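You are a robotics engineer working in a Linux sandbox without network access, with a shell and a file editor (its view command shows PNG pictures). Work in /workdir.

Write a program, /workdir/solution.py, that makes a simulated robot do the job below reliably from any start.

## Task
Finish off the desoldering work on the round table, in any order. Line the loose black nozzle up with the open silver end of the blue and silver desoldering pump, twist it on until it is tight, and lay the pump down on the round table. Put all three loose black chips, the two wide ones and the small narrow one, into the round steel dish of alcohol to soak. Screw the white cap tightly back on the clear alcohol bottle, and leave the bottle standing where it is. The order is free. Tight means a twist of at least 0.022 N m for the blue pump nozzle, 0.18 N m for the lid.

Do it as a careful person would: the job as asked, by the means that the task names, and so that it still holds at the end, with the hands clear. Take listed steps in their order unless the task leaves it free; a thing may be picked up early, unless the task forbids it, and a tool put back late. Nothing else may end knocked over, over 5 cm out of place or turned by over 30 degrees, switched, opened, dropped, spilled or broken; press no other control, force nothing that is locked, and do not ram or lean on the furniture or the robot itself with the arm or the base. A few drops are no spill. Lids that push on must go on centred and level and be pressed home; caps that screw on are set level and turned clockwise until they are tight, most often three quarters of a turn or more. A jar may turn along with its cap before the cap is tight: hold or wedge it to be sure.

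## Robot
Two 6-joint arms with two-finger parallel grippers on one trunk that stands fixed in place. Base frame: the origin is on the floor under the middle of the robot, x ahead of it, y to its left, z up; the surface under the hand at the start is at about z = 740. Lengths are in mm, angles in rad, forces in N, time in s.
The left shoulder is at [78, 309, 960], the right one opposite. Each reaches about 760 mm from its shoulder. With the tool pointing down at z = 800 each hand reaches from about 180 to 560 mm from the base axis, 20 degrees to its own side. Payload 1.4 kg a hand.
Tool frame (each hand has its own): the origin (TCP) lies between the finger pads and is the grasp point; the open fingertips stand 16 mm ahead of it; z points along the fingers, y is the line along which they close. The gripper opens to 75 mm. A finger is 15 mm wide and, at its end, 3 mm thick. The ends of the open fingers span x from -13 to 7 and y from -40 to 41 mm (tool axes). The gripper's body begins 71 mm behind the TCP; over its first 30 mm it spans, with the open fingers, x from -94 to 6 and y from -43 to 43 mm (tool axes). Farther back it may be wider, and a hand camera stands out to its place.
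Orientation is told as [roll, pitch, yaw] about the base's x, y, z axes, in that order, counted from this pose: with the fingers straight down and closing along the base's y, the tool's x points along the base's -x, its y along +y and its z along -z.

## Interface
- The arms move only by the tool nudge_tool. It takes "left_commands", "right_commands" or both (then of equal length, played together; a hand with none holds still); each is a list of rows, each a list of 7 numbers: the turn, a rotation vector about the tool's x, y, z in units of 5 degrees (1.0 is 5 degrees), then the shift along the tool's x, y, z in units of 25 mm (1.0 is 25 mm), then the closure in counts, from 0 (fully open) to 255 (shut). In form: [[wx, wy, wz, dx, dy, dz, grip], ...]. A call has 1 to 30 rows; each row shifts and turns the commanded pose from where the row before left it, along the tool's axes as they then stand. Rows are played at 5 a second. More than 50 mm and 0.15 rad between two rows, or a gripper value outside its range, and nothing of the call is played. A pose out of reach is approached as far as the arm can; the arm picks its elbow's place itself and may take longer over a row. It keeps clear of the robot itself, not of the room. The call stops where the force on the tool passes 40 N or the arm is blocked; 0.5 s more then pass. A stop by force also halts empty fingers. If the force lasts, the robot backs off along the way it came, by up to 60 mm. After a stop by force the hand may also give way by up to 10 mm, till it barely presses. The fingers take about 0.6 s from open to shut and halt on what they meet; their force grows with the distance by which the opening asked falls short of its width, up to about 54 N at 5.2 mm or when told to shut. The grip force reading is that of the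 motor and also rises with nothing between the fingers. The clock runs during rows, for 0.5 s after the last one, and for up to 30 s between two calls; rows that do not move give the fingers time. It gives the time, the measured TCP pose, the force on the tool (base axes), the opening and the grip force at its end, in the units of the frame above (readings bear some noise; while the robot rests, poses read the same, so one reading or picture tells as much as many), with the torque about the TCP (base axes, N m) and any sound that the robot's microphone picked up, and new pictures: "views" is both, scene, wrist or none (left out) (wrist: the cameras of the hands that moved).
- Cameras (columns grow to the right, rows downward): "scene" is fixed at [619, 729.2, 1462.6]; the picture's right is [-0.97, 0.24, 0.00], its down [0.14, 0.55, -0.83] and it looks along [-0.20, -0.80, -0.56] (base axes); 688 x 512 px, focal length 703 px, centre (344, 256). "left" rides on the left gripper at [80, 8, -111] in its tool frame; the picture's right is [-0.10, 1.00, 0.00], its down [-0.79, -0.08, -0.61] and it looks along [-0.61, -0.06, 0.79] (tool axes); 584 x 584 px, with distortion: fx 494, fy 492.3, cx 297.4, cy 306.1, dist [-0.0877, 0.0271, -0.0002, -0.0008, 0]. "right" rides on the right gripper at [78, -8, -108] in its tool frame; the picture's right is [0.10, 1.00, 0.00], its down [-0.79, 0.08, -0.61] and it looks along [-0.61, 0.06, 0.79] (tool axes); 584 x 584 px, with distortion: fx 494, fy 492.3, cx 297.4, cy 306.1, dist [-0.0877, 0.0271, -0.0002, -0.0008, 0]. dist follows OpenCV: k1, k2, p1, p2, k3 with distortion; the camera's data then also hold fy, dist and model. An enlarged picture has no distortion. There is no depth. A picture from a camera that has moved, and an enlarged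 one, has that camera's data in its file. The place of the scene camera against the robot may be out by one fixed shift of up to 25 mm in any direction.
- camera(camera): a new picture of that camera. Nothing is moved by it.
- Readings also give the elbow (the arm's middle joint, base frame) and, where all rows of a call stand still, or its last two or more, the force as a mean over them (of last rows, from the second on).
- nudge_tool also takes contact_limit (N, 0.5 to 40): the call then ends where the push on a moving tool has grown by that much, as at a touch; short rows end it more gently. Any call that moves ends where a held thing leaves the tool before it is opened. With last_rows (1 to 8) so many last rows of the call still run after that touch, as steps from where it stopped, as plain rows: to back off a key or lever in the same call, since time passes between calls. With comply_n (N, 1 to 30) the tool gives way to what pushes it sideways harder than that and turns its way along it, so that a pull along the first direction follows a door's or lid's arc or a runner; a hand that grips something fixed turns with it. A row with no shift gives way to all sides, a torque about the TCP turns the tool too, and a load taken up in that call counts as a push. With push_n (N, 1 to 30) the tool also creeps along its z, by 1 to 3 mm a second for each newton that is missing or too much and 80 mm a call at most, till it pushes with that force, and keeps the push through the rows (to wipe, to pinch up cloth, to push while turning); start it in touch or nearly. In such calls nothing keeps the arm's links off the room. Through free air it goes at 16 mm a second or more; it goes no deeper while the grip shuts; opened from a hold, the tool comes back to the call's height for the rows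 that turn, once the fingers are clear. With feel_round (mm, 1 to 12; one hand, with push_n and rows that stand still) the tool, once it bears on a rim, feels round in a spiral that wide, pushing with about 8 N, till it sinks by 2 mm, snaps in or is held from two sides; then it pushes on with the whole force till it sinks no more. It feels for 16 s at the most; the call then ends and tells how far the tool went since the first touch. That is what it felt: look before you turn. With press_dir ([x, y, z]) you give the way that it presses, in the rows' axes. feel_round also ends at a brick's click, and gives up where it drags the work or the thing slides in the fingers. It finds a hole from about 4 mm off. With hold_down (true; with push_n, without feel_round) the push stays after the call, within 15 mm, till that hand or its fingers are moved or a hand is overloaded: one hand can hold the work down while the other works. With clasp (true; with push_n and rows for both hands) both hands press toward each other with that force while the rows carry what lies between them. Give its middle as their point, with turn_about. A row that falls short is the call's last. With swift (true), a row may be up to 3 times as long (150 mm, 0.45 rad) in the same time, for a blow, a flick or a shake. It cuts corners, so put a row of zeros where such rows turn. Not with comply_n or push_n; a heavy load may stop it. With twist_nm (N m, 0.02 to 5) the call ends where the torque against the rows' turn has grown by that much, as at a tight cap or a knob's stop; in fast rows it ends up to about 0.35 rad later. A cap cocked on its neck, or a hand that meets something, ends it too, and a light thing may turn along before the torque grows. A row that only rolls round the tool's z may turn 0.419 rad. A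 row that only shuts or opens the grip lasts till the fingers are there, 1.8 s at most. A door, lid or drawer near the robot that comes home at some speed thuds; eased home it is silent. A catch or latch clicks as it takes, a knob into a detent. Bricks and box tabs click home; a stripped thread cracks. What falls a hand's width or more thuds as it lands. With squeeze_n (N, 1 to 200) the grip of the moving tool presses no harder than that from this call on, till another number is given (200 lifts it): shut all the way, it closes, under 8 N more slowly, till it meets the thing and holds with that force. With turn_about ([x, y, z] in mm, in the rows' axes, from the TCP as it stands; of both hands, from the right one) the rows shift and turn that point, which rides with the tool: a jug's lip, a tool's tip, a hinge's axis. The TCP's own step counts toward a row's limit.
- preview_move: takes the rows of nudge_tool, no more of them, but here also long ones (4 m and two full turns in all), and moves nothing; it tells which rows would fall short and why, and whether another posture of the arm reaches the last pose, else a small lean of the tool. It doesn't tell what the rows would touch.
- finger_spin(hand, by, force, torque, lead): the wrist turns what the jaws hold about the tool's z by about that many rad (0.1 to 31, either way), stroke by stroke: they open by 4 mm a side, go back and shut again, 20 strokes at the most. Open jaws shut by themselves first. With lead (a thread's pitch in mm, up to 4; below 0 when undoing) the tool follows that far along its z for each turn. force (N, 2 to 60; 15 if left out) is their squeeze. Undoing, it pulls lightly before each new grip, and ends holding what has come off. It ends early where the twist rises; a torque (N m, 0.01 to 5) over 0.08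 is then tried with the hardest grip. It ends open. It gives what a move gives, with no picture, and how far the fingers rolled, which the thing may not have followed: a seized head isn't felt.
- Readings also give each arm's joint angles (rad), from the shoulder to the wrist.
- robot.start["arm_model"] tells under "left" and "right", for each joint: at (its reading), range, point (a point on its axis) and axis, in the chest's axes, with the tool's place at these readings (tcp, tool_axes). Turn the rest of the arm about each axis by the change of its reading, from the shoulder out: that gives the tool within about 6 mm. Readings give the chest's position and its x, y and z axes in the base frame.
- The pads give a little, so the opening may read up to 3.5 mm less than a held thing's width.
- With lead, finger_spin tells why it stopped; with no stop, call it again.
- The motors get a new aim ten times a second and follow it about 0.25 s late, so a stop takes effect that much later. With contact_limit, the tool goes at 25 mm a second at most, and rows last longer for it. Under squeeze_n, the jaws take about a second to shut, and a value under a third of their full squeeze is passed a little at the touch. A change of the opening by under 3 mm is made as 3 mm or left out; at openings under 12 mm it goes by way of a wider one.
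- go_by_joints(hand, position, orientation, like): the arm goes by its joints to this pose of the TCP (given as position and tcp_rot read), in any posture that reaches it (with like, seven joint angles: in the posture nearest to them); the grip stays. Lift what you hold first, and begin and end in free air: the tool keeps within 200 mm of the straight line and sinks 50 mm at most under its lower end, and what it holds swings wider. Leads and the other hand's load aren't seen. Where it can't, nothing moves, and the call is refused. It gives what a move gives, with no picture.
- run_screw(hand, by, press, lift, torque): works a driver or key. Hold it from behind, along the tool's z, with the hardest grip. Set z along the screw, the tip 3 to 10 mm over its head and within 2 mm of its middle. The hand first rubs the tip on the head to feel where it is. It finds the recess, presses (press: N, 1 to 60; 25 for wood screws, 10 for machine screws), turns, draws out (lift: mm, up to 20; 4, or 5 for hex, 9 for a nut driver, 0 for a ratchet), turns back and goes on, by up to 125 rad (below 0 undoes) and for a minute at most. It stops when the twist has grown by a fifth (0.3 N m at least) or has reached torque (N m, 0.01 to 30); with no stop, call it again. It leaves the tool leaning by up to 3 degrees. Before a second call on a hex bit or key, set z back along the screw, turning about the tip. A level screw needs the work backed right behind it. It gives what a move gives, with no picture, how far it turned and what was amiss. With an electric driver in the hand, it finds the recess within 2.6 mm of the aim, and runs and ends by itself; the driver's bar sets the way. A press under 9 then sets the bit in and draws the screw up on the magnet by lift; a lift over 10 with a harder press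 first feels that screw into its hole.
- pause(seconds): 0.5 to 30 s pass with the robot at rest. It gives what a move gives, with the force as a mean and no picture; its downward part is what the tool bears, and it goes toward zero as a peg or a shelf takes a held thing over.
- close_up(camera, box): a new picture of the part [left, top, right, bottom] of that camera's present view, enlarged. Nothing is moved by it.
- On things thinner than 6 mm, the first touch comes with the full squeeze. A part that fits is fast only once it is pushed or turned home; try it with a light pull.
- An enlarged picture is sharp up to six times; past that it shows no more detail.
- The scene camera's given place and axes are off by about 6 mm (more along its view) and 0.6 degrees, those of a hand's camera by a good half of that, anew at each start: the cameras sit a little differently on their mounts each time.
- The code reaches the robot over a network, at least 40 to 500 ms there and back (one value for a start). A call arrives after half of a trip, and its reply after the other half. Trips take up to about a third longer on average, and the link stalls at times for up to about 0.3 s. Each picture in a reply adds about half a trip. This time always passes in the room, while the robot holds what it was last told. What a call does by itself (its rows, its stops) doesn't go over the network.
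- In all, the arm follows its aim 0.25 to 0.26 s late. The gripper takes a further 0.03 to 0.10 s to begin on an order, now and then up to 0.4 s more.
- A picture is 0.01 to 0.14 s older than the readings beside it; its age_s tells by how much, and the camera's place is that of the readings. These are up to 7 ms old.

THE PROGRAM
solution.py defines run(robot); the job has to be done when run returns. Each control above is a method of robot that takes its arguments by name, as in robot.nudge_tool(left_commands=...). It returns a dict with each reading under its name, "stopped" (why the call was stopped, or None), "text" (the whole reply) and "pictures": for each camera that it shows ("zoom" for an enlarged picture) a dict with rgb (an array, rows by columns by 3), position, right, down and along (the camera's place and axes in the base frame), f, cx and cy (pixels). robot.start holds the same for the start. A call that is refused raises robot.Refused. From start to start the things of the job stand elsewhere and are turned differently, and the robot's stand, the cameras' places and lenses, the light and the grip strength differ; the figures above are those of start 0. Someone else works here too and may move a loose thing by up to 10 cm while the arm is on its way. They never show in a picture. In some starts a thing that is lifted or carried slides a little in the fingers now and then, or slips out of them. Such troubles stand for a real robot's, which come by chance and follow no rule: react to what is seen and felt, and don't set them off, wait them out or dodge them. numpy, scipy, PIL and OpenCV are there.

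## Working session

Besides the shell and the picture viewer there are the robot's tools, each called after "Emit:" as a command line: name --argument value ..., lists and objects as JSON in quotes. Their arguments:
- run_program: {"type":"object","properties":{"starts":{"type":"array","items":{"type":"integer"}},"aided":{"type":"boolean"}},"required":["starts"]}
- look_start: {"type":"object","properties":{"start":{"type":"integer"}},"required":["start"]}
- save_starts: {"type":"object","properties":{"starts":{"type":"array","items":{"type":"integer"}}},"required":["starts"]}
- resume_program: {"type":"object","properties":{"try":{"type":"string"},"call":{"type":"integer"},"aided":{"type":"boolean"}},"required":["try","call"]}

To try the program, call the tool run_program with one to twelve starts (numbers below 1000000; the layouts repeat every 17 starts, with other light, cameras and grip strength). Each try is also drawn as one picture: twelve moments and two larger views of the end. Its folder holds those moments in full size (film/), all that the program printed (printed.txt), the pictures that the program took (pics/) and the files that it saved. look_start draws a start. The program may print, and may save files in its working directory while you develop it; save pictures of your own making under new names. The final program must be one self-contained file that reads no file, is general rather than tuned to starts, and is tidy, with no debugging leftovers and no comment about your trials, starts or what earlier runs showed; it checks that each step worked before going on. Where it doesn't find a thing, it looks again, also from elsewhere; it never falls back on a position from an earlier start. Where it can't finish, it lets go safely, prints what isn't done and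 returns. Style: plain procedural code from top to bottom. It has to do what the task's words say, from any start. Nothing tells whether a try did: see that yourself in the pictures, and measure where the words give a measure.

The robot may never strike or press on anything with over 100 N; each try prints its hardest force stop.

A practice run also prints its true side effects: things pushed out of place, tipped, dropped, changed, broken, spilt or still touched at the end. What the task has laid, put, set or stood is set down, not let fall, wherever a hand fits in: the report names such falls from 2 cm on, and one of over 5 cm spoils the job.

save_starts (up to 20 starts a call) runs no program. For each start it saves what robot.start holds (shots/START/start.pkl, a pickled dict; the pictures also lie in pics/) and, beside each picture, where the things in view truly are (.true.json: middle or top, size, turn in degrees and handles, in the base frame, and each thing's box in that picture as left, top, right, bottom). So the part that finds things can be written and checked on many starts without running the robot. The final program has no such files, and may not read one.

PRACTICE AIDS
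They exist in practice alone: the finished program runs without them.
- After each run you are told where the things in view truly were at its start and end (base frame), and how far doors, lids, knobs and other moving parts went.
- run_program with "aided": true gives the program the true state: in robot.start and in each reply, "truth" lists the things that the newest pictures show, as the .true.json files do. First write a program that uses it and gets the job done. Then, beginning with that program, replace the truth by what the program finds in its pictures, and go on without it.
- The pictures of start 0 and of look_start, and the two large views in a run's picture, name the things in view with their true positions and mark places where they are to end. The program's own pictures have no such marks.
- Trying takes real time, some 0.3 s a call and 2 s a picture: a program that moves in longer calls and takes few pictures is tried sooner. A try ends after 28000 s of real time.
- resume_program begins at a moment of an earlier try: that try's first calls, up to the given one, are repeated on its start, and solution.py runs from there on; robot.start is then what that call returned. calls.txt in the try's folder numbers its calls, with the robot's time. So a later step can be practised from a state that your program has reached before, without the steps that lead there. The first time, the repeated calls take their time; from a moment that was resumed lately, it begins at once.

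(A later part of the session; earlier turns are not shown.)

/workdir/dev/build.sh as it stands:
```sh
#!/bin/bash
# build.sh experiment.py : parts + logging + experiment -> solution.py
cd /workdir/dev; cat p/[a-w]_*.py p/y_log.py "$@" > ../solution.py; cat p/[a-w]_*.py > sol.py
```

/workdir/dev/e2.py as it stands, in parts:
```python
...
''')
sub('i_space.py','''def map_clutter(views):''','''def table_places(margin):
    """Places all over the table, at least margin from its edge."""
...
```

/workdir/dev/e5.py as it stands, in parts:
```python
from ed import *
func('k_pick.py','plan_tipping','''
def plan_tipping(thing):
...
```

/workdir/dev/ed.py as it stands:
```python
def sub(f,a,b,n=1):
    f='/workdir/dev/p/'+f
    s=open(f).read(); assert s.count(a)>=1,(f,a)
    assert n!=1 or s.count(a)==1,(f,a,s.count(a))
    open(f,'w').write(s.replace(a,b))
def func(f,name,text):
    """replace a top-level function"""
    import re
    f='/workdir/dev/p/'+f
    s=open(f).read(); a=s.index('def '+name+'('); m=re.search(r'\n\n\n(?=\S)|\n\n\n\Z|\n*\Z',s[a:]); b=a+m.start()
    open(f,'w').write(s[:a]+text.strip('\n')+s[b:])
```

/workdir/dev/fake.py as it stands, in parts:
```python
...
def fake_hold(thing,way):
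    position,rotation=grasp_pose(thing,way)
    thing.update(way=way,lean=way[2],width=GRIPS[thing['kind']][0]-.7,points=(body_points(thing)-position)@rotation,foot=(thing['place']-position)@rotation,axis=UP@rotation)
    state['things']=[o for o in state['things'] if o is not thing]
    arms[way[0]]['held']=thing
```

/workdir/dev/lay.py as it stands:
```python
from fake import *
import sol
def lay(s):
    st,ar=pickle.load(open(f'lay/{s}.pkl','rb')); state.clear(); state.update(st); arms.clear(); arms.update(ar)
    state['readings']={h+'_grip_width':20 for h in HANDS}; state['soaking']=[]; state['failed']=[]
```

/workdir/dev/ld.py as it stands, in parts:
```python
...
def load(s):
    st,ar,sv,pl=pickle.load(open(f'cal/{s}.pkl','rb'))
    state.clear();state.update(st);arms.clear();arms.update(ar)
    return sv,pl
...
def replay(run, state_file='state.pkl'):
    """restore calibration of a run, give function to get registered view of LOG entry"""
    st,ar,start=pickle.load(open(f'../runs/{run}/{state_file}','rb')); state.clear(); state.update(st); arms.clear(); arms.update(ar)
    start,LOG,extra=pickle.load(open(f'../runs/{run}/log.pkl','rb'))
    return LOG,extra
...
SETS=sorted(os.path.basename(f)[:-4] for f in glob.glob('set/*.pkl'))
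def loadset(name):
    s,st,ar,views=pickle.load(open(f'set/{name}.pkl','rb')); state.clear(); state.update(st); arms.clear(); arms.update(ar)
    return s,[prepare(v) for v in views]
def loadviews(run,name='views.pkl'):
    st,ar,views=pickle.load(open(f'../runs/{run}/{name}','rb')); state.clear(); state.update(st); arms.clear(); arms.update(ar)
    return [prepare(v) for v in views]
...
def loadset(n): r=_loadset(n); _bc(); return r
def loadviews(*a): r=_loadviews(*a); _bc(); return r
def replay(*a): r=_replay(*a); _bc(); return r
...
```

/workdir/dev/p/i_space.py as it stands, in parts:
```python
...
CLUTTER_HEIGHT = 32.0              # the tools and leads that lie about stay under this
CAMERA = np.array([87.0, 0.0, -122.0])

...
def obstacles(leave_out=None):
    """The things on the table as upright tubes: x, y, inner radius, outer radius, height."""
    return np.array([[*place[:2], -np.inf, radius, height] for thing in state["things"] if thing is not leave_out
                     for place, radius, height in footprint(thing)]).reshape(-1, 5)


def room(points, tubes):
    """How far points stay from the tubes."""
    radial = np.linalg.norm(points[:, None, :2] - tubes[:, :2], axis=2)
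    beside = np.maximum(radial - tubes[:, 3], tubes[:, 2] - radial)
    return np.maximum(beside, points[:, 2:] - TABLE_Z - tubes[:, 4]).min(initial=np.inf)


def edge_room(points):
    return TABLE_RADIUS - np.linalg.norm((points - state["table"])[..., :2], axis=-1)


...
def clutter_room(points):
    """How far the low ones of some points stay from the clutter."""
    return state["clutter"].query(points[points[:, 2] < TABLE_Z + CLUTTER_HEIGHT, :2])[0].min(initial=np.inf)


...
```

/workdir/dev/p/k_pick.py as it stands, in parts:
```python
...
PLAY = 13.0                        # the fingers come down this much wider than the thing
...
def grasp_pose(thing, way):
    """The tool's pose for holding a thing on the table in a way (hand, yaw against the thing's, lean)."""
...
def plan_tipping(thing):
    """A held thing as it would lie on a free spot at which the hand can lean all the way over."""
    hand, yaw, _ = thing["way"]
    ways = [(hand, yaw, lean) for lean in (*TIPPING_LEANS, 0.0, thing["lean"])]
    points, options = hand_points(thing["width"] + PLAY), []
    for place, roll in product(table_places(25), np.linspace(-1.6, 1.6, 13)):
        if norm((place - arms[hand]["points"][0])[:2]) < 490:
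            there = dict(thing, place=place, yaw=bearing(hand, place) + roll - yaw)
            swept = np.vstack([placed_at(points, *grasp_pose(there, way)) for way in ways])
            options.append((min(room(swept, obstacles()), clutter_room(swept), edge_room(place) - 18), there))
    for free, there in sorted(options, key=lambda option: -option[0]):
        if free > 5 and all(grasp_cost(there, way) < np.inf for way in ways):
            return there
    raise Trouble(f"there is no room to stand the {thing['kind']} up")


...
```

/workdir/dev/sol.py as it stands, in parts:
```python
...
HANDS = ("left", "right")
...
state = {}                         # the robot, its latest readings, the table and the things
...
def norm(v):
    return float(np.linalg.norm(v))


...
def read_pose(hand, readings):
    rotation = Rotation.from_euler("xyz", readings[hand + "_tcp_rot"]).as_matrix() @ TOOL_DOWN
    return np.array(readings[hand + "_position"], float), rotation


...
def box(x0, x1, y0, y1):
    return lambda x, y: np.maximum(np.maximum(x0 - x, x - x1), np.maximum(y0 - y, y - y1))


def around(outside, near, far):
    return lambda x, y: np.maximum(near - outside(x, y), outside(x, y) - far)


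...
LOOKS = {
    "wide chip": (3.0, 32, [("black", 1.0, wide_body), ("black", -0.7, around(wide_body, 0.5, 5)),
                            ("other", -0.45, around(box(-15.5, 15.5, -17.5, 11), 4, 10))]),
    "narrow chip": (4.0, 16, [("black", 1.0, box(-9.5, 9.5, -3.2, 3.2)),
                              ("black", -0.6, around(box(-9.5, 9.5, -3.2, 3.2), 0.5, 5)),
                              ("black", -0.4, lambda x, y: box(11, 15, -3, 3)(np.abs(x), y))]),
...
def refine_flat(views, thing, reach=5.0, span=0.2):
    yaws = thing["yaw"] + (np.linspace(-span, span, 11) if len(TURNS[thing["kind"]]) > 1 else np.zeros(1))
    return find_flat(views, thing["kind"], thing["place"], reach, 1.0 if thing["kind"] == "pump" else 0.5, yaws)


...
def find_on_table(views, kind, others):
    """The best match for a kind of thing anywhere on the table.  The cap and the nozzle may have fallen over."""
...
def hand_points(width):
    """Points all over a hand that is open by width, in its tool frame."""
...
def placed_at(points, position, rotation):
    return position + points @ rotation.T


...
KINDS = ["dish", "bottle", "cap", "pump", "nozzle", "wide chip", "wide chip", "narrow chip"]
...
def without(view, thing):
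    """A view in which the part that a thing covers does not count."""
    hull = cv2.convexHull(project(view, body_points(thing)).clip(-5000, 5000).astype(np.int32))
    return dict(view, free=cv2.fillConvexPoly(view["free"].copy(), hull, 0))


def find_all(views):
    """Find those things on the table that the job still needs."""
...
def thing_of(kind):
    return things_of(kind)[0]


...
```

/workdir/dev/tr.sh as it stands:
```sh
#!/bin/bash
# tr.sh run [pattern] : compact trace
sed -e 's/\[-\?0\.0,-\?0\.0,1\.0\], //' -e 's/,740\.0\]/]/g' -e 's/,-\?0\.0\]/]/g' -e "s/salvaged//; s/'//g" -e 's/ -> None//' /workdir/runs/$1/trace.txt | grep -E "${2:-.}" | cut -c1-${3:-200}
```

```bash
cd /workdir/dev && for s in 2 5 8 11; do echo == $s; ./tr.sh 031_start$s 'RAISED|grasp|STOP|SOUND|plan_tip|stand_up|unreg' 120; done; ./tr.sh 031_start5 'touch' 150 | head -24
```

```text
== 2
[43 99.9] grasp nozzle 19.4
[44 101.7] plan_tipping -> (nozzle, [311.5,-164.1], 1.04, 0.72) 
[57 127.3] grasp nozzle 19.4
[81 167.2] grasp cap 26.5
[82 168.9] plan_tipping -> (cap, [286.5,160.9], -7.38, 0.86) 
[95 194.2] grasp cap 26.6
[107 213.7] grasp cap 26.6
[155 323.1] grasp fallen cap 26.4
[156 324.9] plan_tipping -> (fallen cap, [286.5,160.9], -7.12, 0.73) 
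[168 347.1] grasp fallen cap 26.5
[176 362.3] grasp fallen cap 26.6
[208 434.6] stand_up cap 
[220 471.8] grasp fallen nozzle 19.6
[221 473.6] plan_tipping -> (fallen nozzle, [286.5,85.9], -0.5, 0.72) 
[239 503.2] grasp fallen nozzle 19.4
[272 577.4] stand_up nozzle 
== 5
[38 87.6] grasp nozzle 19.7
[39 89.3] plan_tipping -> (nozzle, [327.6,-93.6], -1.47, 0.75) 
[52 111.3] grasp nozzle 19.7
[74 141.2] grasp cap 26.6
[75 142.8] plan_tipping -> (cap, [277.6,56.4], -4.74, 0.82) 
[88 166.3] grasp cap 26.6
[111 189.7] grasp cap 0.0
[153 279.1] grasp fallen cap 26.6
[154 280.7] plan_tipping -> (fallen cap, [402.6,-143.6], -2.73, 0.74) 
[168 305.3] grasp fallen cap 26.6
[177 320.2] grasp fallen cap 26.9
[209 382.2] stand_up cap 
[226 419.6] grasp fallen nozzle 19.4
[227 421.2] plan_tipping -> (fallen nozzle, [277.6,56.4], -2.38, 0.77) 
[247 450.4] grasp fallen nozzle 19.7
[280 513.9] stand_up nozzle 
== 8
[43 89.9] grasp nozzle 19.8
[44 91.5] plan_tipping -> (nozzle, [455.3,-205.6], 1.31, 0.75) 
[59 114.6] grasp nozzle 19.8
[83 147.7] grasp cap 26.6
[84 149.3] plan_tipping -> (cap, [430.3,144.4], -4.3, 0.83) 
[97 171.4] grasp cap 26.5
[110 188.5] grasp cap 26.9
[158 285.2] grasp fallen cap 26.6
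[159 286.8] plan_tipping -> (fallen cap, [430.3,144.4], -2.99, 0.74) 
[174 315.3] grasp fallen cap 26.6
[183 330.6] grasp fallen cap 26.9
[215 393.2] stand_up cap 
[228 426.3] grasp fallen nozzle 19.7
[229 427.9] plan_tipping -> (fallen nozzle, [405.3,-155.6], -4.35, 0.79) 
[242 454.3] grasp fallen nozzle 19.5
[274 516.3] stand_up nozzle 
== 11
[40 88.0] grasp nozzle 19.1
[41 89.6] plan_tipping -> (nozzle, [411.2,-190.9], -6.26, 0.72) 
[57 109.8] grasp nozzle 19.5
[76 139.4] unregistered left
[81 143.6] grasp cap 26.4
[82 145.2] plan_tipping -> (cap, [461.2,234.1], -5.69, 0.86) 
[95 167.3] grasp cap 26.4
[109 185.0] grasp cap 26.7
[155 276.1] grasp fallen cap 26.7
[156 277.6] plan_tipping -> (fallen cap, [461.2,234.1], -1.5, 0.72) 
[169 298.7] grasp fallen cap 26.7
[179 314.1] grasp fallen cap 26.4
[211 376.0] stand_up cap 
[225 407.8] grasp fallen nozzle 19.5
[226 409.3] plan_tipping -> (fallen nozzle, [411.2,-190.9], -3.91, 0.78) 
[239 427.6] grasp fallen nozzle 19.8
[270 487.4] stand_up nozzle 
[37 85.8] touch right None from [-0.7,0.2,3.5] miss [0.1,-1.0] foot None F [-0.8, 0.2, 3.2]
[46 103.6] touch right nozzle from [0.8,0.1,8.4] miss [-0.5,0.5,2.6] foot [327.1,-93.3,739.8] F [1.1, -0.6, 4.4]
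[51 109.7] touch right None from [0.5,0.3,4.5] miss [-0.13,0.07,-0.5] foot None F [-0.1, 0.4, 1.8]
[55 117.4] touch right None from [0.8,0.5,11.3] miss [0.54,-0.24,0.47] foot None F [-1.5, -4.4, 1.8]
[73 139.8] touch left None from [0.1,-0.1,3.3] miss [-0.36,0.69,-0.78] foot None F [-2.5, 2.0, 1.6]
[82 158.7] touch left cap from [-0.8,0.3,9.5] miss [0.8,-0.1,2.0] foot [277.4,55.5,739.9] F [-1.1, -0.3, 3.1]
[87 164.9] touch left None from [-0.2,-0.6,4.4] miss [0.84,-0.13,-0.53] foot None F [0.4, -0.2, 1.7]
[99 177.3] touch left None from [4.1,1.6,11.8] miss [4.1,1.6,11.8] foot None F [-1.2, 1.8, 0.9]
[110 187.6] touch left None from [-0.7,0.2,3.5] miss [1.6,-0.7,-0.5] foot None F [-5.5, 0.8, 2.8]
[152 277.7] touch right None from [-0.1,0.6,2.1] miss [0.52,0.88,0.86] foot None F [-1.5, -2.4, 0.6]
[162 297.6] touch right fallen cap from [-1.8,0.6,8.4] miss [-1.1,-0.7,3.2] foot [402.1,-144.9,739.8] F [-2.3, -0.4, 3.6]
[167 303.4] touch right None from [-0.1,-0.4,3.8] miss [-0.19,-0.51,-0.6] foot None F [-1.2, -2.3, 2.6]
[171 311.5] touch right None from [0.9,-0.8,12.9] miss [0.75,0.35,0.05] foot None F [-7.5, -1.4, 3.5]
[176 318.8] touch right None from [0.1,0.2,3.6] miss [0.19,-0.11,-0.51] foot None F [-2.1, -2.4, 1.6]
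[181 327.4] touch right None from [-0.0,0.9,13.5] miss [1.3,-0.9,2.1] foot None F [-2.0, 1.2, 2.2]
[225 418.0] touch left None from [0.5,0.9,2.7] miss [-0.3,-1.4,0.3] foot None F [0.8, -0.7, 0.6]
[234 437.9] touch left fallen nozzle from [-1.3,-0.1,9.4] miss [0.4,0.2,2.6] foot [277.4,56.2,740.7] F [-1.1, -0.6, 3.3]
[246 448.8] touch left None from [3.4,1.6,3.8] miss [3.4,1.6,3.8] foot None F [-1.4, 2.4, 1.2]
[251 456.2] touch left None from [-0.5,-0.7,10.8] miss [-1.8,1.6,-0.2] foot None F [-3.0, 0.2, 2.3]
```

View /workdir/runs/031_start11/film.png

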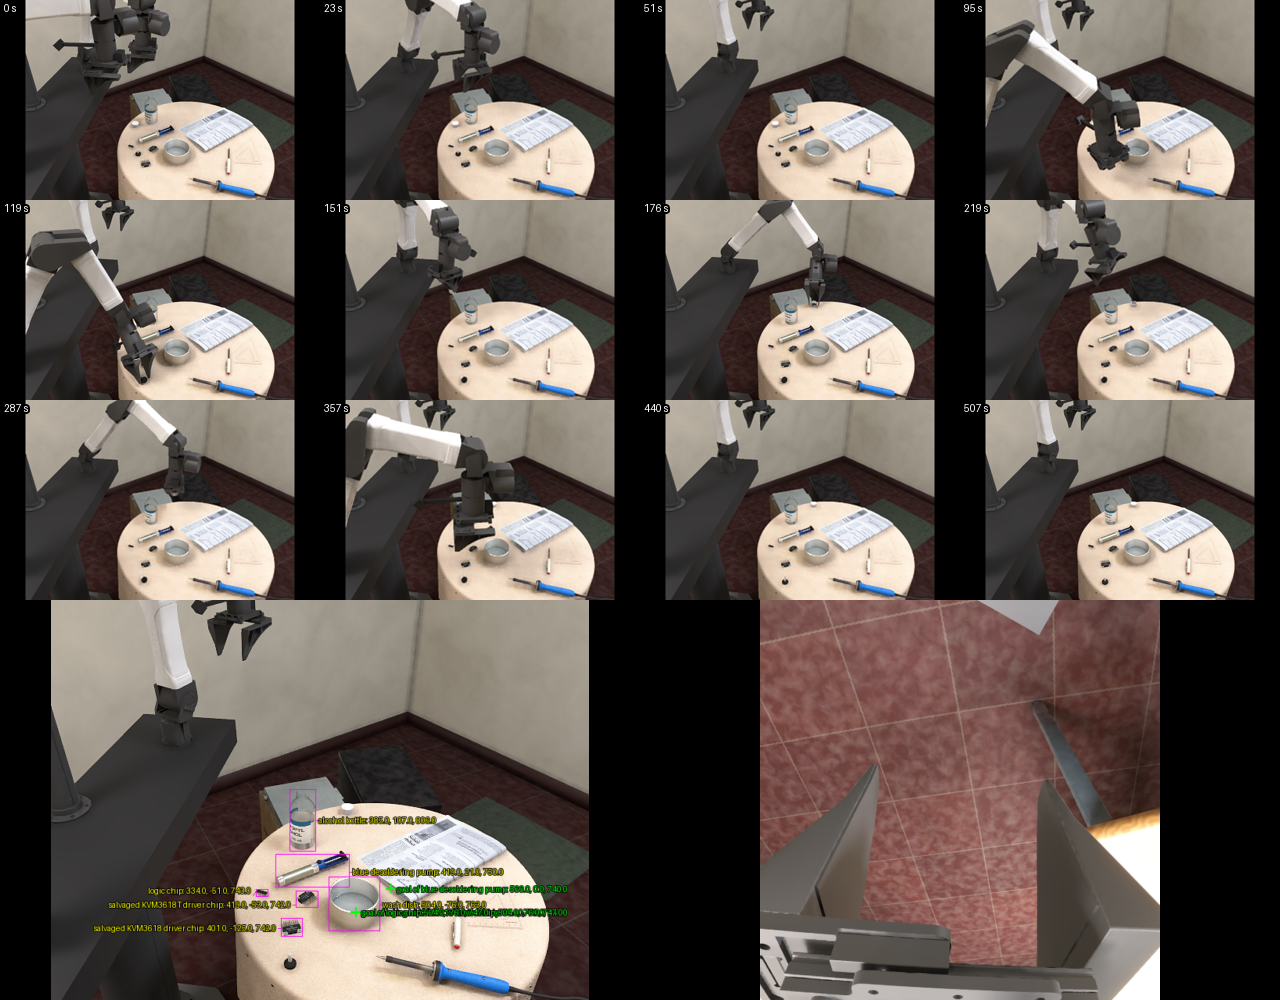

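```bash
cd /workdir/dev && cat > t76.py <<'EOF'
from ld import *
LOG,F=replay('031_start5')
for i in (91,92,93,98,244,245): print(i,LOG[i][0],LOG[i][2]['text'][:420].replace('\n',' / '),'\n')
import collections
c=collections.Counter()
for d in sorted(glob.glob('../runs/0[23][01458]_*/log.pkl')):
    L=pickle.load(open(d,'rb'))[1]
    for i,e in enumerate(L):
        t=e[2]['text'].split('\n')[0]
        if 'robot itself' in e[2]['text'] or 'short' in e[2]['text'][:400]: c[d.split('/')[2]]+=1
print(c)
EOF
python3 t76.py
```

```text
91 nudge_tool time_s: 171.6 / left_position: [277.6, 55.9, 773.6] / left_tcp_rot: [0.025, -0.368, 0.733] / left_force: [-1.1, 2.3, 0.6] / left_moment: [-0.04, 0.04, -0.05] / left_grip_width: 26.6 / left_grip_force: 26.6 / left_joint angles: [0.899, 0.515, 0.0, 2.042, 0.634, 1.936, 1.646] / left_elbow: [153.0, 182.1, 1189.8] / left hand out of reach, approached as far as the arm can: row 1 (row 1: the arm would meet the robot's body; short by 1.0 mm 

92 nudge_tool time_s: 172.4 / left_position: [277.6, 55.8, 773.6] / left_tcp_rot: [0.025, -0.368, 0.733] / left_force: [-1.5, 3.6, 1.6] / left_moment: [-0.07, 0.03, 0.01] / left_grip_width: 26.6 / left_grip_force: 27.0 / left_joint angles: [0.899, 0.515, 0.0, 2.042, 0.634, 1.936, 1.646] / left_elbow: [153.0, 182.1, 1189.8] / left hand out of reach, approached as far as the arm can: row 1 (row 1: the arm would meet the robot's body; short by 1.0 mm  

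93 nudge_tool time_s: 173.2 / left_position: [277.6, 55.8, 773.6] / left_tcp_rot: [0.025, -0.368, 0.733] / left_force: [-1.8, 1.8, 1.4] / left_moment: [-0.05, 0.05, -0.04] / left_grip_width: 26.6 / left_grip_force: 26.8 / left_joint angles: [0.899, 0.517, 0.0, 2.042, 0.634, 1.936, 1.646] / left_elbow: [153.0, 182.1, 1189.8] / left hand out of reach, approached as far as the arm can: row 1 (row 1: the arm would meet the robot's body; short by 1.0 mm 

98 nudge_tool time_s: 177.3 / left_position: [277.7, 55.7, 773.6] / left_tcp_rot: [0.025, -0.368, 0.733] / left_force: [-1.2, 1.8, 0.9] / left_moment: [-0.04, 0.0, -0.07] / left_grip_width: 26.6 / left_grip_force: 26.9 / left_joint angles: [0.899, 0.517, 0.0, 2.04, 0.634, 1.936, 1.646] / left_elbow: [153.0, 182.1, 1189.8] / left hand out of reach, approached as far as the arm can: row 1 (row 1: the arm would meet the robot's body; short by 1.0 mm a 

244 nudge_tool time_s: 447.9 / left_position: [277.4, 56.0, 762.4] / left_tcp_rot: [0.028, -0.375, 0.737] / left_force: [-0.9, 2.0, 1.4] / left_moment: [-0.08, 0.01, -0.05] / left_grip_width: 32.3 / left_grip_force: 0.1 / left_joint angles: [0.902, 0.55, 0.0, 2.046, 0.604, 1.943, 1.655] / left_elbow: [158.2, 176.1, 1185.2] / left hand out of reach, approached as far as the arm can: row 1 (row 1: the arm would meet the robot's body; short by 1.0 mm a 

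245 nudge_tool time_s: 448.8 / left_position: [277.4, 56.0, 762.4] / left_tcp_rot: [0.028, -0.375, 0.737] / left_force: [-1.4, 2.4, 1.2] / left_moment: [-0.04, 0.01, -0.04] / left_grip_width: 32.3 / left_grip_force: 0.0 / left_joint angles: [0.902, 0.55, 0.0, 2.046, 0.604, 1.943, 1.655] / left_elbow: [158.2, 176.1, 1185.2] / left hand out of reach, approached as far as the arm can: row 1 (row 1: the arm would meet the robot's body; short by 1.0 mm a 

Counter()
```

```bash
cd /workdir/dev && cat > t76.py <<'EOF'
from ld import *
import collections,re
for d in sorted(glob.glob('../runs/02[458]_*/log.pkl')+glob.glob('../runs/03*/log.pkl')):
    run=d.split('/')[2]; LOG,F=replay(run); o=[]; low=[]
    for i,e in enumerate(LOG):
        m=re.search(r'(left|right) hand out of reach[^(]*\(row \d+: ([^;]*); short by ([\d.]+) mm and ([\d.]+)',e[2]['text'])
        if m: o.append((i,m[1][0],m[2][-14:],m[3],m[4]))
        elif 'out of reach' in e[2]['text']: o.append((i,'?'))
        if 'left_position' in e[2]:
            for h in HANDS:
                P=placed_at(hand_points(e[2][h+'_grip_width']),*read_pose(h,e[2])); P=P[np.abs(P[:,1])<330]
                if len(P): k=P[:,0].argmin(); low.append((round(P[k,0]),round(P[k,1]),round(P[k,2]),i,h[0],bool(m)))
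    lowlow=[l for l in low if l[2]<830]
    print(run,len(o),o[:4],min(low),min(lowlow))
EOF
python3 t76.py | cut -c1-260
```

```text
024_start19 0 [] (145, 145, 935, 27, 'l', False) (384, -198, 822, 268, 'r', False)Traceback (most recent call last):
  File "/workdir/dev/t76.py", line 14, in <module>
    print(run,len(o),o[:4],min(low),min(lowlow))
                                    ~~~^^^^^^^^
ValueError: min() iterable argument is empty
```

```bash
cd /workdir/dev && sed -i 's/min(lowlow))/min(lowlow,default=None))/' t76.py && python3 t76.py | cut -c1-260
```

```text
024_start19 0 [] (145, 145, 935, 27, 'l', False) (384, -198, 822, 268, 'r', False)
024_start20 2 [(372, 'r', ' the shoulder)', '12.0', '0.017'), (373, 'r', ' the shoulder)', '9.0', '0.017')] (149, -329, 1131, 45, 'r', False) None
024_start21 5 [(364, 'r', ' the shoulder)', '9.0', '0.017'), (365, 'r', ' the shoulder)', '13.0', '0.052'), (366, 'r', ' the shoulder)', '10.0', '0.017'), (455, 'r', ' the shoulder)', '15.0', '0.052')] (152, 327, 1134, 1, 'l', False) (246, -262, 818, 151, 'r',
024_start25 0 [] (147, 328, 1124, 166, 'l', False) (331, -54, 824, 315, 'l', False)
024_start27 1 [(400, 'r', ' the shoulder)', '12.0', '0.052')] (152, -329, 1134, 1, 'r', False) (356, 85, 826, 281, 'l', False)
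024_start30 2 [(331, 'r', ' the shoulder)', '8.0', '0.017'), (332, 'r', ' the shoulder)', '17.0', '0.035')] (151, 326, 1133, 26, 'l', False) (386, -189, 818, 276, 'r', False)
025_start28 0 [] (152, -328, 1133, 47, 'r', False) (240, 20, 828, 75, 'l', False)
025_start33 0 [] (151, 327, 1133, 20, 'l', False) None
025_start34 0 [] (139, 330, 1142, 320, 'l', False) (269, -44, 818, 276, 'l', False)
025_start35 0 [] (146, -322, 1134, 214, 'r', False) (303, -190, 806, 235, 'r', False)
025_start38 0 [] (152, -327, 1133, 56, 'r', False) (227, -223, 794, 265, 'r', False)
025_start41 0 [] (150, -321, 1136, 339, 'r', False) (273, -67, 797, 363, 'r', False)
028_start108 0 [] (180, -25, 935, 214, 'l', False) (257, 19, 818, 209, 'l', False)
028_start110 0 [] (202, 259, 1136, 9, 'l', False) (378, -23, 806, 350, 'r', False)
028_start113 0 [] (193, -284, 1134, 224, 'r', False) (240, 18, 829, 40, 'l', False)
028_start118 0 [] (184, -288, 1135, 20, 'r', False) (435, -38, 825, 397, 'r', False)
028_start122 0 [] (138, -104, 1148, 0, 'r', False) None
028_start127 0 [] (176, -167, 1107, 0, 'r', False) (330, -58, 819, 285, 'l', False)
030_start36 0 [] (146, 141, 859, 36, 'l', False) None
030_start43 1 [(168, 'r', 'm this posture', '0.0', '0.052')] (147, -78, 1107, 0, 'r', False) (394, -148, 828, 370, 'r', False)
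030_start44 0 [] (187, -147, 1107, 0, 'r', False) None
030_start46 0 [] (155, -135, 1074, 24, 'r', False) (261, -55, 819, 182, 'l', False)
030_start47 0 [] (147, -78, 1106, 0, 'r', False) (323, 26, 825, 398, 'l', False)
030_start48 0 [] (144, 135, 857, 40, 'l', False) (332, -55, 829, 246, 'r', False)
030_start49 0 [] (170, -176, 1144, 0, 'r', False) (376, 88, 812, 115, 'l', False)
030_start52 0 [] (191, 277, 1138, 321, 'l', False) (296, -18, 815, 152, 'l', False)
030_start55 0 [] (164, -113, 1076, 24, 'r', False) (226, -226, 798, 281, 'r', False)
030_start56 0 [] (167, 119, 1076, 13, 'l', False) (260, 20, 820, 189, 'l', False)
031_start11 0 [] (142, -95, 1150, 0, 'r', False) (265, -95, 781, 237, 'r', False)
031_start2 0 [] (107, 141, 890, 242, 'r', False) None
031_start5 20 [(89, 'l', "e robot's body", '1.0', '0.105'), (90, 'l', "e robot's body", '1.0', '0.087'), (91, 'l', "e robot's body", '1.0', '0.087'), (92, 'l', "e robot's body", '1.0', '0.087')] (149, 311, 1139, 119, 'l', False) (245, -55, 778, 166, 'r', False
031_start8 0 [] (186, -296, 1136, 20, 'r', False) (370, -200, 825, 244, 'r', False)
```

```bash
cd /workdir/dev && cat > t76.py <<'EOF'
from ld import *
out=[]
for d in sorted(glob.glob('../runs/02[58]_*/log.pkl')+glob.glob('../runs/03*/log.pkl')):
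    run=d.split('/')[2]; LOG,F=replay(run); low=[]
    for i,e in enumerate(LOG):
        if 'left_position' in e[2]:
            for h in HANDS:
                P=placed_at(hand_points(e[2][h+'_grip_width']),*read_pose(h,e[2])); r=np.hypot(P[:,0],P[:,1]); k=r.argmin()
                low.append((round(r[k]),P[k].round().tolist(),i,h[0],"robot's body" in e[2]['text'],run))
    out+=[min(low)]+[l for l in low if l[4]][:1]
for o in sorted(out)[:12]: print(o)
EOF
python3 t76.py | cut -c1-260
```

```text
(158, [157.0, -24.0, 850.0], 89, 'l', True, '031_start5')
(158, [157.0, -24.0, 850.0], 89, 'l', True, '031_start5')
(162, [161.0, 14.0, 1064.0], 301, 'l', False, '030_start36')
(164, [155.0, -53.0, 1106.0], 0, 'r', False, '030_start47')
(164, [155.0, -53.0, 1107.0], 0, 'r', False, '030_start43')
(165, [150.0, -70.0, 1151.0], 0, 'r', False, '031_start11')
(166, [146.0, -79.0, 1148.0], 0, 'r', False, '028_start122')
(166, [166.0, -10.0, 1063.0], 22, 'r', False, '031_start2')
(171, [171.0, -14.0, 1064.0], 11, 'l', False, '030_start46')
(171, [171.0, 1.0, 1063.0], 11, 'l', False, '030_start48')
(179, [170.0, -57.0, 1058.0], 243, 'l', False, '025_start38')
(181, [180.0, -18.0, 935.0], 279, 'l', False, '028_start108')
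```

View /workdir/start0/pics/000_scene.png

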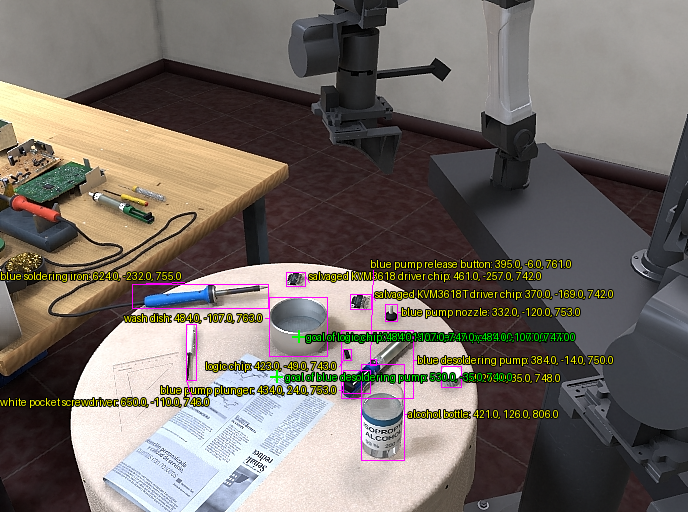

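```bash
cd /workdir/dev && cat > e6.py <<'EOF'
from ed import *
sub('k_pick.py','''            options.append((min(room(swept, obstacles()), clutter_room(swept), edge_room(place) - 18), there))''','''            free = min(room(swept, obstacles()), clutter_room(swept), edge_room(place) - 18, swept[:, 0].min() - TRUNK_FRONT)
            options.append((free, there))''')
sub('i_space.py','''CAMERA = np.array''','''TRUNK_FRONT = 165.0                # the robot's own body stays behind this x
CAMERA = np.array''')
EOF
python3 e6.py; ./build.sh; cat > t75.py <<'EOF'
from lay import *
for s in range(int(sys.argv[1]),17,2):
  o=[]
  for kind,hand,rm in (('cap','left',0),('cap','left',1),('nozzle','right',0)):
    lay(s); t=thing_of(kind); t['kind']='fallen '+kind
    if rm: state['things']=[x for x in state['things'] if 'chip' not in x['kind'] and x['kind']!='nozzle']
    fake_hold(t,(hand,0.0,0.25)); t0=time.time()
    try: there=plan_tipping(t)
    except Trouble: o.append(f'{hand} none'); continue
    pts=hand_points(27+PLAY); sw=np.vstack([placed_at(pts,*grasp_pose(there,(hand,0,l))) for l in (-.55,-.3,0,.3,.55,.8)])
    o.append(f"{hand} {there['place'][:2].round()} "+'room %.0f cl %.0f edge %.0f '%(room(sw,obstacles(t)),clutter_room(sw),edge_room(there['place'])))
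  print(s,' | '.join(o),flush=True)
EOF
(python3 t75.py 0 > o0.txt 2>&1 & python3 t75.py 1 > o1.txt 2>&1; wait; cat o0.txt o1.txt)
```

```text
0 left [339. 103.] room 13 cl 128 edge 33  | left [339. 103.] room 13 cl 128 edge 33  | right [ 389. -247.] room 10 cl 87 edge 33 
2 left [285. 160.] room 14 cl 122 edge 33  | left [285. 160.] room 14 cl 122 edge 33  | right [ 310. -165.] room 14 cl 137 edge 36 
4 left [293.  87.] room 11 cl 141 edge 26  | left [293.  87.] room 11 cl 141 edge 26  | right [ 543. -288.] room 16 cl 14 edge 32 
6 left [331. 184.] room 8 cl 120 edge 33  | left [331. 184.] room 8 cl 120 edge 33  | right [ 356. -141.] room 13 cl 67 edge 36 
8 left [429. 146.] room 18 cl 110 edge 36  | left [429. 146.] room 18 cl 110 edge 36  | right [ 454. -204.] room 20 cl 120 edge 53 
10 left [371. 182.] room 11 cl 135 edge 26  | left [371. 182.] room 11 cl 135 edge 26  | right [396. -68.] room 8 cl 103 edge 47 
12 left [358. 142.] room 24 cl 112 edge 36  | left [358. 142.] room 24 cl 112 edge 36  | right [ 358. -208.] room 11 cl 123 edge 36 
14 left [386. 226.] room 10 cl 10 edge 37  | left [336. -74.] room 14 cl 42 edge 115  | right [ 311. -174.] room 13 cl 150 edge 36 
16 left [371. 101.] room 19 cl 141 edge 26  | left [371. 101.] room 19 cl 141 edge 26  | right [ 396. -149.] room 21 cl 97 edge 47 
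1 left [522. 255.] room 7 cl 6 edge 28  | left [522. 255.] room 7 cl 6 edge 28  | right [ 397. -120.] room 21 cl 68 edge 68 
3 left [347. 206.] room 13 cl 119 edge 36  | left [347. 206.] room 13 cl 119 edge 36  | right [ 347. -144.] room 15 cl 133 edge 36 
5 left [351. 205.] room 9 cl 28 edge 36  | left [351. 205.] room 9 cl 28 edge 36  | right [326. -95.] room 20 cl 91 edge 47 
7 left [390. 157.] room 20 cl 62 edge 53  | left [390. 157.] room 20 cl 62 edge 53  | right [ 365. -143.] room 22 cl 106 edge 33 
9 left [326. 182.] room 9 cl 113 edge 33  | left [351. -68.] room 12 cl 70 edge 81  | right [ 426. -168.] room 23 cl 32 edge 59 
11 left [464. 228.] room 14 cl 17 edge 37  | left [464. 228.] room 14 cl 17 edge 37  | right [ 414. -197.] room 19 cl 84 edge 33 
13 left [363. 218.] room 13 cl 124 edge 33  | left [388. -32.] room 20 cl 22 edge 81  | right [ 413. -107.] room 26 cl 110 edge 53 
15 left [539. 216.] room 20 cl 18 edge 28  | left [539. 216.] room 20 cl 18 edge 28  | right [ 414. -184.] room 18 cl 69 edge 53 
```

```bash
cd /workdir/dev && for r in $(ls ../runs | grep -E '^0(2[2-8]|30)_'); do if grep -q "not where it was\|missed the\|slipped" ../runs/$r/trace.txt ../runs/$r/printed.txt 2>/dev/null; then echo "== $r"; grep -h "Could not" ../runs/$r/printed.txt | sort | uniq -c | head -4; python3 - $r <<'EOF'
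import re,sys,numpy as np
L=[l for l in open(f'/workdir/runs/{sys.argv[1]}/trace.txt') if re.search(r'\] find -> ',l)]
S={}
for l in L:
    m=re.search(r'\[(\d+) .*\((\w[\w ]*), \[([-\d.]+),([-\d.]+),[^]]*\], ([-\d.]+), ([-\d.]+)',l)
    if m: S.setdefault(int(m[1]),[]).append((m[2],np.array([float(m[3]),float(m[4])]),float(m[5]),float(m[6])))
S=[v for k,v in S.items() if len(v)>1]
for a,b in zip(S,S[1:]):
    for k,p,y,s in b:
        c=[e for e in a if e[0]==k]
        if c:
            e=min(c,key=lambda e:np.linalg.norm(e[1]-p))
            if np.linalg.norm(e[1]-p)>5: print('  ',k,e[1],'->',p,'dyaw %.2f'%(y-e[2]),s)
EOF
fi; done
```

```text
== 022_start18
      2 Could not screw the nozzle on the pump: the pump is not where it was.
== 022_start25
      3 Could not soak the other wide chip: the wide chip is not where it was.
== 022_start30
      1 Could not screw the nozzle on the pump: the pump's mouth is not where it was.
      2 Could not screw the nozzle on the pump: the pump's mouth was not found.
      3 Could not soak one wide chip: the wide chip is not where it was.
      3 Could not soak the narrow chip: the narrow chip is not where it was.
   nozzle [360.3 -14.7] -> [448.  -73.3] dyaw 0.00 0.91
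   nozzle [448.  -73.3] -> [435.4 -74.2] dyaw 0.00 0.94
   pump [419.7  93.2] -> [425.8  91.2] dyaw 0.04 0.69
   nozzle [435.4 -74.2] -> [431.7 -86.1] dyaw 0.00 0.89
== 022_start31
      2 Could not screw the nozzle on the pump: the nozzle is not where it was.
      1 Could not screw the nozzle on the pump: the pump is not where it was.
      1 Could not set the cap on the bottle: the cap was not found.
      3 Could not soak the narrow chip: the narrow chip is not where it was.
   nozzle [289.4 -85. ] -> [ 322. -112.] dyaw 0.00 0.76
== 024_start19
      3 Could not screw the nozzle on the pump: the fingers missed the nozzle on the pump.
      1 Could not screw the nozzle on the pump: the pump slipped out of the left hand.
      1 Could not soak the narrow chip: the fingers missed the narrow chip.
   narrow chip [375.3   6.2] -> [416.8 -41.2] dyaw -0.45 0.93
   nozzle [292.1 -76.4] -> [728.5 145.6] dyaw 0.00 0.54
   nozzle [728.5 145.6] -> [721.4  19.8] dyaw 0.00 0.6
   nozzle [721.4  19.8] -> [725.8  13.8] dyaw 0.00 0.67
   nozzle [725.8  13.8] -> [715.2  15.6] dyaw 0.00 0.74
== 025_start28
      1 Could not put the chips into the dish: the chip is not seen in the dish.
      1 Could not screw the cap on the bottle: the cap is not where it was.
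   pump [417.8  28.8] -> [475.5 130.3] dyaw 0.55 0.7
   wide chip [ 402.6 -120.9] -> [ 636.6 -181. ] dyaw -1.94 0.47
== 025_start35
      2 Could not put the chips into the dish: the chip is not seen in the dish.
      1 Could not put the chips into the dish: the fingers missed the wide chip.
   wide chip [ 556.1 -256.1] -> [ 648.7 -181.6] dyaw 0.42 0.45
   wide chip [ 648.7 -181.6] -> [ 719.1 -183. ] dyaw -1.69 0.44
   narrow chip [ 525.7 -208.6] -> [ 774.8 -183.5] dyaw -1.38 0.64
== 028_start113
      1 Could not screw the nozzle on the pump: the nozzle slipped out of the right hand.
   pump [419.  25.] -> [479.4  85.2] dyaw 0.60 0.7
   nozzle [368.3 -81.9] -> [413.7 -47. ] dyaw 0.00 0.59
== 030_start36
      1 Could not put a wide chip into the dish: the wide chip slipped out of the right hand.
== 030_start47
      1 Could not put a wide chip into the dish: the fingers missed the wide chip.
      6 Could not put the narrow chip into the dish: the narrow chip is not where it was.
      1 Could not screw the nozzle on the pump: the nozzle slipped out of the right hand.
      5 Could not screw the nozzle on the pump: the pump's mouth was not found.
   nozzle [360.9 -15. ] -> [ 608.4 -151.7] dyaw 0.00 0.63
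   wide chip [ 491.4 -128.8] -> [451.4 -67.5] dyaw -0.08 0.84
== 030_start52
      1 Could not put the narrow chip into the dish: the fingers missed the narrow chip.
   bottle [428.8 147.8] -> [428.2 142.7] dyaw 0.00 0.46
   narrow chip [ 524.7 -210.9] -> [ 579.8 -227.1] dyaw 0.23 0.94
```

```bash
cd /workdir/dev && cat > t77.py <<'EOF'
from ld import *
seen={}
for n in SETS[::-1]: seen.setdefault(int(n.split('start')[1])%17,n)
for s in sorted(seen)[int(sys.argv[1])::2]:
    _,views=loadset(seen[s]); st,_=pickle.load(open(f'lay/{s}.pkl','rb')); things=st['things']
    for t in things[:2]: views=[without(v,t) for v in views]
    o=[]
    for kind in ('cap','pump','nozzle','wide chip','narrow chip'):
        t=find_on_table(views,kind,things) if kind!='cap' else None
        if kind=='cap':
            t=find_on_table([without(v,things[2]) for v in views],kind,things)
        o.append(f"{t['kind']} {t['score']:.2f} {t['place'][:2].round().astype(int)}")
    # narrow chip sought while the wide ones are not known
    t=find_on_table(views,'narrow chip',[x for x in things if x['kind']!='wide chip']); o.append(f"narrow|wide {t['score']:.2f}")
    t=find_on_table(views,'wide chip',[x for x in things if x['kind']!='narrow chip']); o.append(f"wide|narrow {t['score']:.2f}")
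    print(s,' | '.join(o),flush=True)
EOF
(python3 t77.py 0 > o0.txt 2>&1 & python3 t77.py 1 > o1.txt 2>&1; wait; cat o0.txt o1.txt)
```

```text
0 cap 0.32 [305  32] | pump 0.51 [ 662 -240] | nozzle 0.34 [ 607 -240] | wide chip 0.37 [ 608 -244] | narrow chip 0.58 [ 555 -326] | narrow|wide 0.70 | wide|narrow 0.42
2 cap 0.37 [457 -53] | pump 0.43 [ 638 -188] | fallen nozzle 0.26 [ 501 -177] | wide chip 0.38 [ 559 -179] | narrow chip 0.69 [517 286] | narrow|wide 0.69 | wide|narrow 0.38
4 cap 0.39 [ 409 -138] | pump 0.49 [ 640 -228] | nozzle 0.31 [ 661 -290] | wide chip 0.46 [ 586 -232] | narrow chip 0.65 [ 715 -234] | narrow|wide 0.69 | wide|narrow 0.46
6 cap 0.28 [430  -2] | pump 0.49 [ 682 -170] | fallen nozzle 0.22 [583 311] | wide chip 0.34 [ 604 -157] | narrow chip 0.56 [ 741 -149] | narrow|wide 0.71 | wide|narrow 0.41
8 cap 0.33 [ 551 -115] | pump 0.44 [ 762 -230] | nozzle 0.26 [ 679 -219] | wide chip 0.36 [ 680 -220] | narrow chip 0.63 [ 731 -220] | narrow|wide 0.71 | wide|narrow 0.39
10 cap 0.32 [359 124] | pump 0.46 [ 759 -141] | nozzle 0.29 [ 676 -132] | wide chip 0.34 [ 675 -135] | narrow chip 0.59 [ 714 -128] | narrow|wide 0.68 | wide|narrow 0.34
12 fallen cap 0.35 [ 754 -214] | pump 0.52 [ 666 -222] | nozzle 0.28 [ 609 -223] | wide chip 0.36 [ 606 -225] | narrow chip 0.61 [ 734 -226] | narrow|wide 0.71 | wide|narrow 0.43
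14 cap 0.38 [250  74] | pump 0.45 [ 633 -200] | nozzle 0.28 [ 651 -239] | wide chip 0.35 [ 560 -191] | narrow chip 0.55 [ 508 -183] | narrow|wide 0.70 | wide|narrow 0.35
16 cap 0.31 [474 -58] | pump 0.50 [ 753 -224] | nozzle 0.30 [ 670 -213] | wide chip 0.44 [ 671 -216] | narrow chip 0.56 [ 710 -102] | narrow|wide 0.72 | wide|narrow 0.44
1 cap 0.36 [523 -51] | pump 0.50 [ 703 -184] | nozzle 0.29 [ 784 -195] | wide chip 0.37 [ 647 -186] | narrow chip 0.51 [ 643 -183] | narrow|wide 0.70 | wide|narrow 0.37
3 cap 0.33 [418 208] | pump 0.46 [ 675 -171] | nozzle 0.27 [ 728 -173] | wide chip 0.38 [ 612 -164] | narrow chip 0.58 [ 720 -164] | narrow|wide 0.69 | wide|narrow 0.41
5 cap 0.40 [296 117] | pump 0.53 [ 651 -169] | fallen nozzle 0.24 [ 722 -169] | wide chip 0.34 [ 597 -160] | narrow chip 0.58 [ 633 -160] | narrow|wide 0.70 | wide|narrow 0.37
7 cap 0.35 [516 -60] | pump 0.45 [ 725 -192] | fallen nozzle 0.34 [ 700 -241] | wide chip 0.36 [ 645 -182] | narrow chip 0.63 [ 588 -173] | narrow|wide 0.68 | wide|narrow 0.42
9 cap 0.30 [468 -63] | pump 0.46 [ 717 -158] | fallen nozzle 0.29 [ 537 -155] | wide chip 0.44 [ 547 -156] | narrow chip 0.76 [ 719 -169] | narrow|wide 0.71 | wide|narrow 0.44
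11 cap 0.31 [464 -65] | pump 0.42 [ 721 -198] | fallen nozzle 0.35 [458 266] | wide chip 0.36 [ 635 -188] | narrow chip 0.58 [462 263] | narrow|wide 0.70 | wide|narrow 0.43
13 cap 0.36 [323 145] | pump 0.48 [ 712 -135] | nozzle 0.35 [ 683 -195] | wide chip 0.41 [ 627 -125] | narrow chip 0.50 [ 622 -123] | narrow|wide 0.72 | wide|narrow 0.41
15 cap 0.36 [523 -90] | pump 0.46 [ 743 -236] | fallen nozzle 0.46 [606 -53] | wide chip 0.44 [ 662 -225] | narrow chip 0.69 [ 695 -222] | narrow|wide 0.71 | wide|narrow 0.44
```

```bash
cd /workdir/dev && cat > t78.py <<'EOF'
from ld import *
import sol
seen={}
for n in SETS[::-1]: seen.setdefault(int(n.split('start')[1])%17,n)
B=box(-9.5, 9.5, -3.2, 3.2); ends=lambda x, y: box(11, 15, -3, 3)(np.abs(x), y)
base=LOOKS['narrow chip']
V=[base,
 (4.0,20,[("black",1.0,B),("black",-0.6,around(B,0.5,5)),("black",-0.4,ends),("other",-0.3,around(B,4,9))]),
 (4.0,20,[("black",1.0,B),("black",-0.6,around(B,0.5,5)),("other",-0.4,lambda x, y: box(12, 18, -5, 5)(np.abs(x), y))]),
 (4.0,20,[("black",1.0,B),("black",-0.6,around(B,0.5,5)),("black",-0.4,ends),("black",-1.0,around(B,5,10))]),
 (4.0,20,[("black",1.0,B),("black",-0.6,around(B,0.5,5)),("black",-0.4,ends),("black",-0.8,around(B,5,10)),("other",-0.15,around(B,4,9))]),
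]
_f=sol.features; C={}
def feat(views,grid):
    k=(grid.shape,tuple(grid[0,0]))
    if k not in C: C[k]=_f(views,grid)
    return C[k]
sol.features=feat
def go_(name,views,things):
    C.clear()
    for t in things[:2]: views=[without(v,t) for v in views]
    o=[]; n=[t for t in things if t['kind']=='narrow chip'][0]
    for v in V:
        LOOKS['narrow chip']=v
        o.append(f"{refine_flat(views,n)['score']:.2f}/{find_on_table(views,'narrow chip',things)['score']:.2f}")
    LOOKS['narrow chip']=base
    print(name,' | '.join(o),flush=True)
if sys.argv[1]=='1':
  for n in (2,9,12):
    v=loadviews(f'029_start{n}'); state['sought']=list(KINDS); find_all(v); go_(f'drop{n}',v,state['things'])
for s in sorted(seen)[int(sys.argv[1])::2]:
    _,views=loadset(seen[s]); st,_=pickle.load(open(f'lay/{s}.pkl','rb')); go_(s,views,st['things'])
EOF
(python3 t78.py 0 > o0.txt 2>&1 & python3 t78.py 1 > o1.txt 2>&1; wait; cat o0.txt o1.txt)
```

```text
0 0.91/0.58 | 0.87/0.47 | 0.86/0.49 | 0.91/0.49 | 0.89/0.47
2 0.93/0.69 | 0.92/0.61 | 0.92/0.65 | 0.93/0.43 | 0.93/0.44
4 0.88/0.65 | 0.85/0.49 | 0.84/0.51 | 0.88/0.48 | 0.86/0.44
6 0.93/0.56 | 0.91/0.45 | 0.88/0.40 | 0.93/0.51 | 0.92/0.42
8 0.93/0.63 | 0.90/0.44 | 0.90/0.45 | 0.93/0.52 | 0.92/0.43
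10 0.90/0.59 | 0.77/0.46 | 0.72/0.45 | 0.89/0.48 | 0.82/0.47
12 0.92/0.61 | 0.88/0.48 | 0.86/0.46 | 0.92/0.47 | 0.90/0.46
14 0.94/0.55 | 0.93/0.43 | 0.93/0.43 | 0.94/0.51 | 0.93/0.46
16 0.85/0.56 | 0.75/0.47 | 0.75/0.45 | 0.80/0.48 | 0.76/0.46
drop2 0.92/0.75 | 0.84/0.65 | 0.78/0.72 | 0.85/0.58 | 0.82/0.57
drop9 0.81/0.73 | 0.66/0.64 | 0.60/0.69 | 0.74/0.60 | 0.68/0.57
drop12 0.68/0.61 | 0.68/0.49 | 0.67/0.48 | 0.68/0.49 | 0.68/0.48
1 0.93/0.51 | 0.93/0.39 | 0.93/0.40 | 0.93/0.40 | 0.93/0.39
3 0.94/0.58 | 0.93/0.44 | 0.92/0.49 | 0.94/0.43 | 0.94/0.41
5 0.96/0.58 | 0.95/0.51 | 0.95/0.51 | 0.96/0.51 | 0.96/0.50
7 0.94/0.63 | 0.92/0.51 | 0.90/0.51 | 0.94/0.61 | 0.93/0.55
9 0.94/0.76 | 0.89/0.57 | 0.87/0.52 | 0.94/0.55 | 0.92/0.49
11 0.94/0.58 | 0.91/0.51 | 0.90/0.56 | 0.94/0.48 | 0.92/0.42
13 0.80/0.50 | 0.70/0.42 | 0.70/0.45 | 0.74/0.43 | 0.70/0.41
15 0.94/0.69 | 0.92/0.48 | 0.88/0.53 | 0.94/0.44 | 0.93/0.41
```

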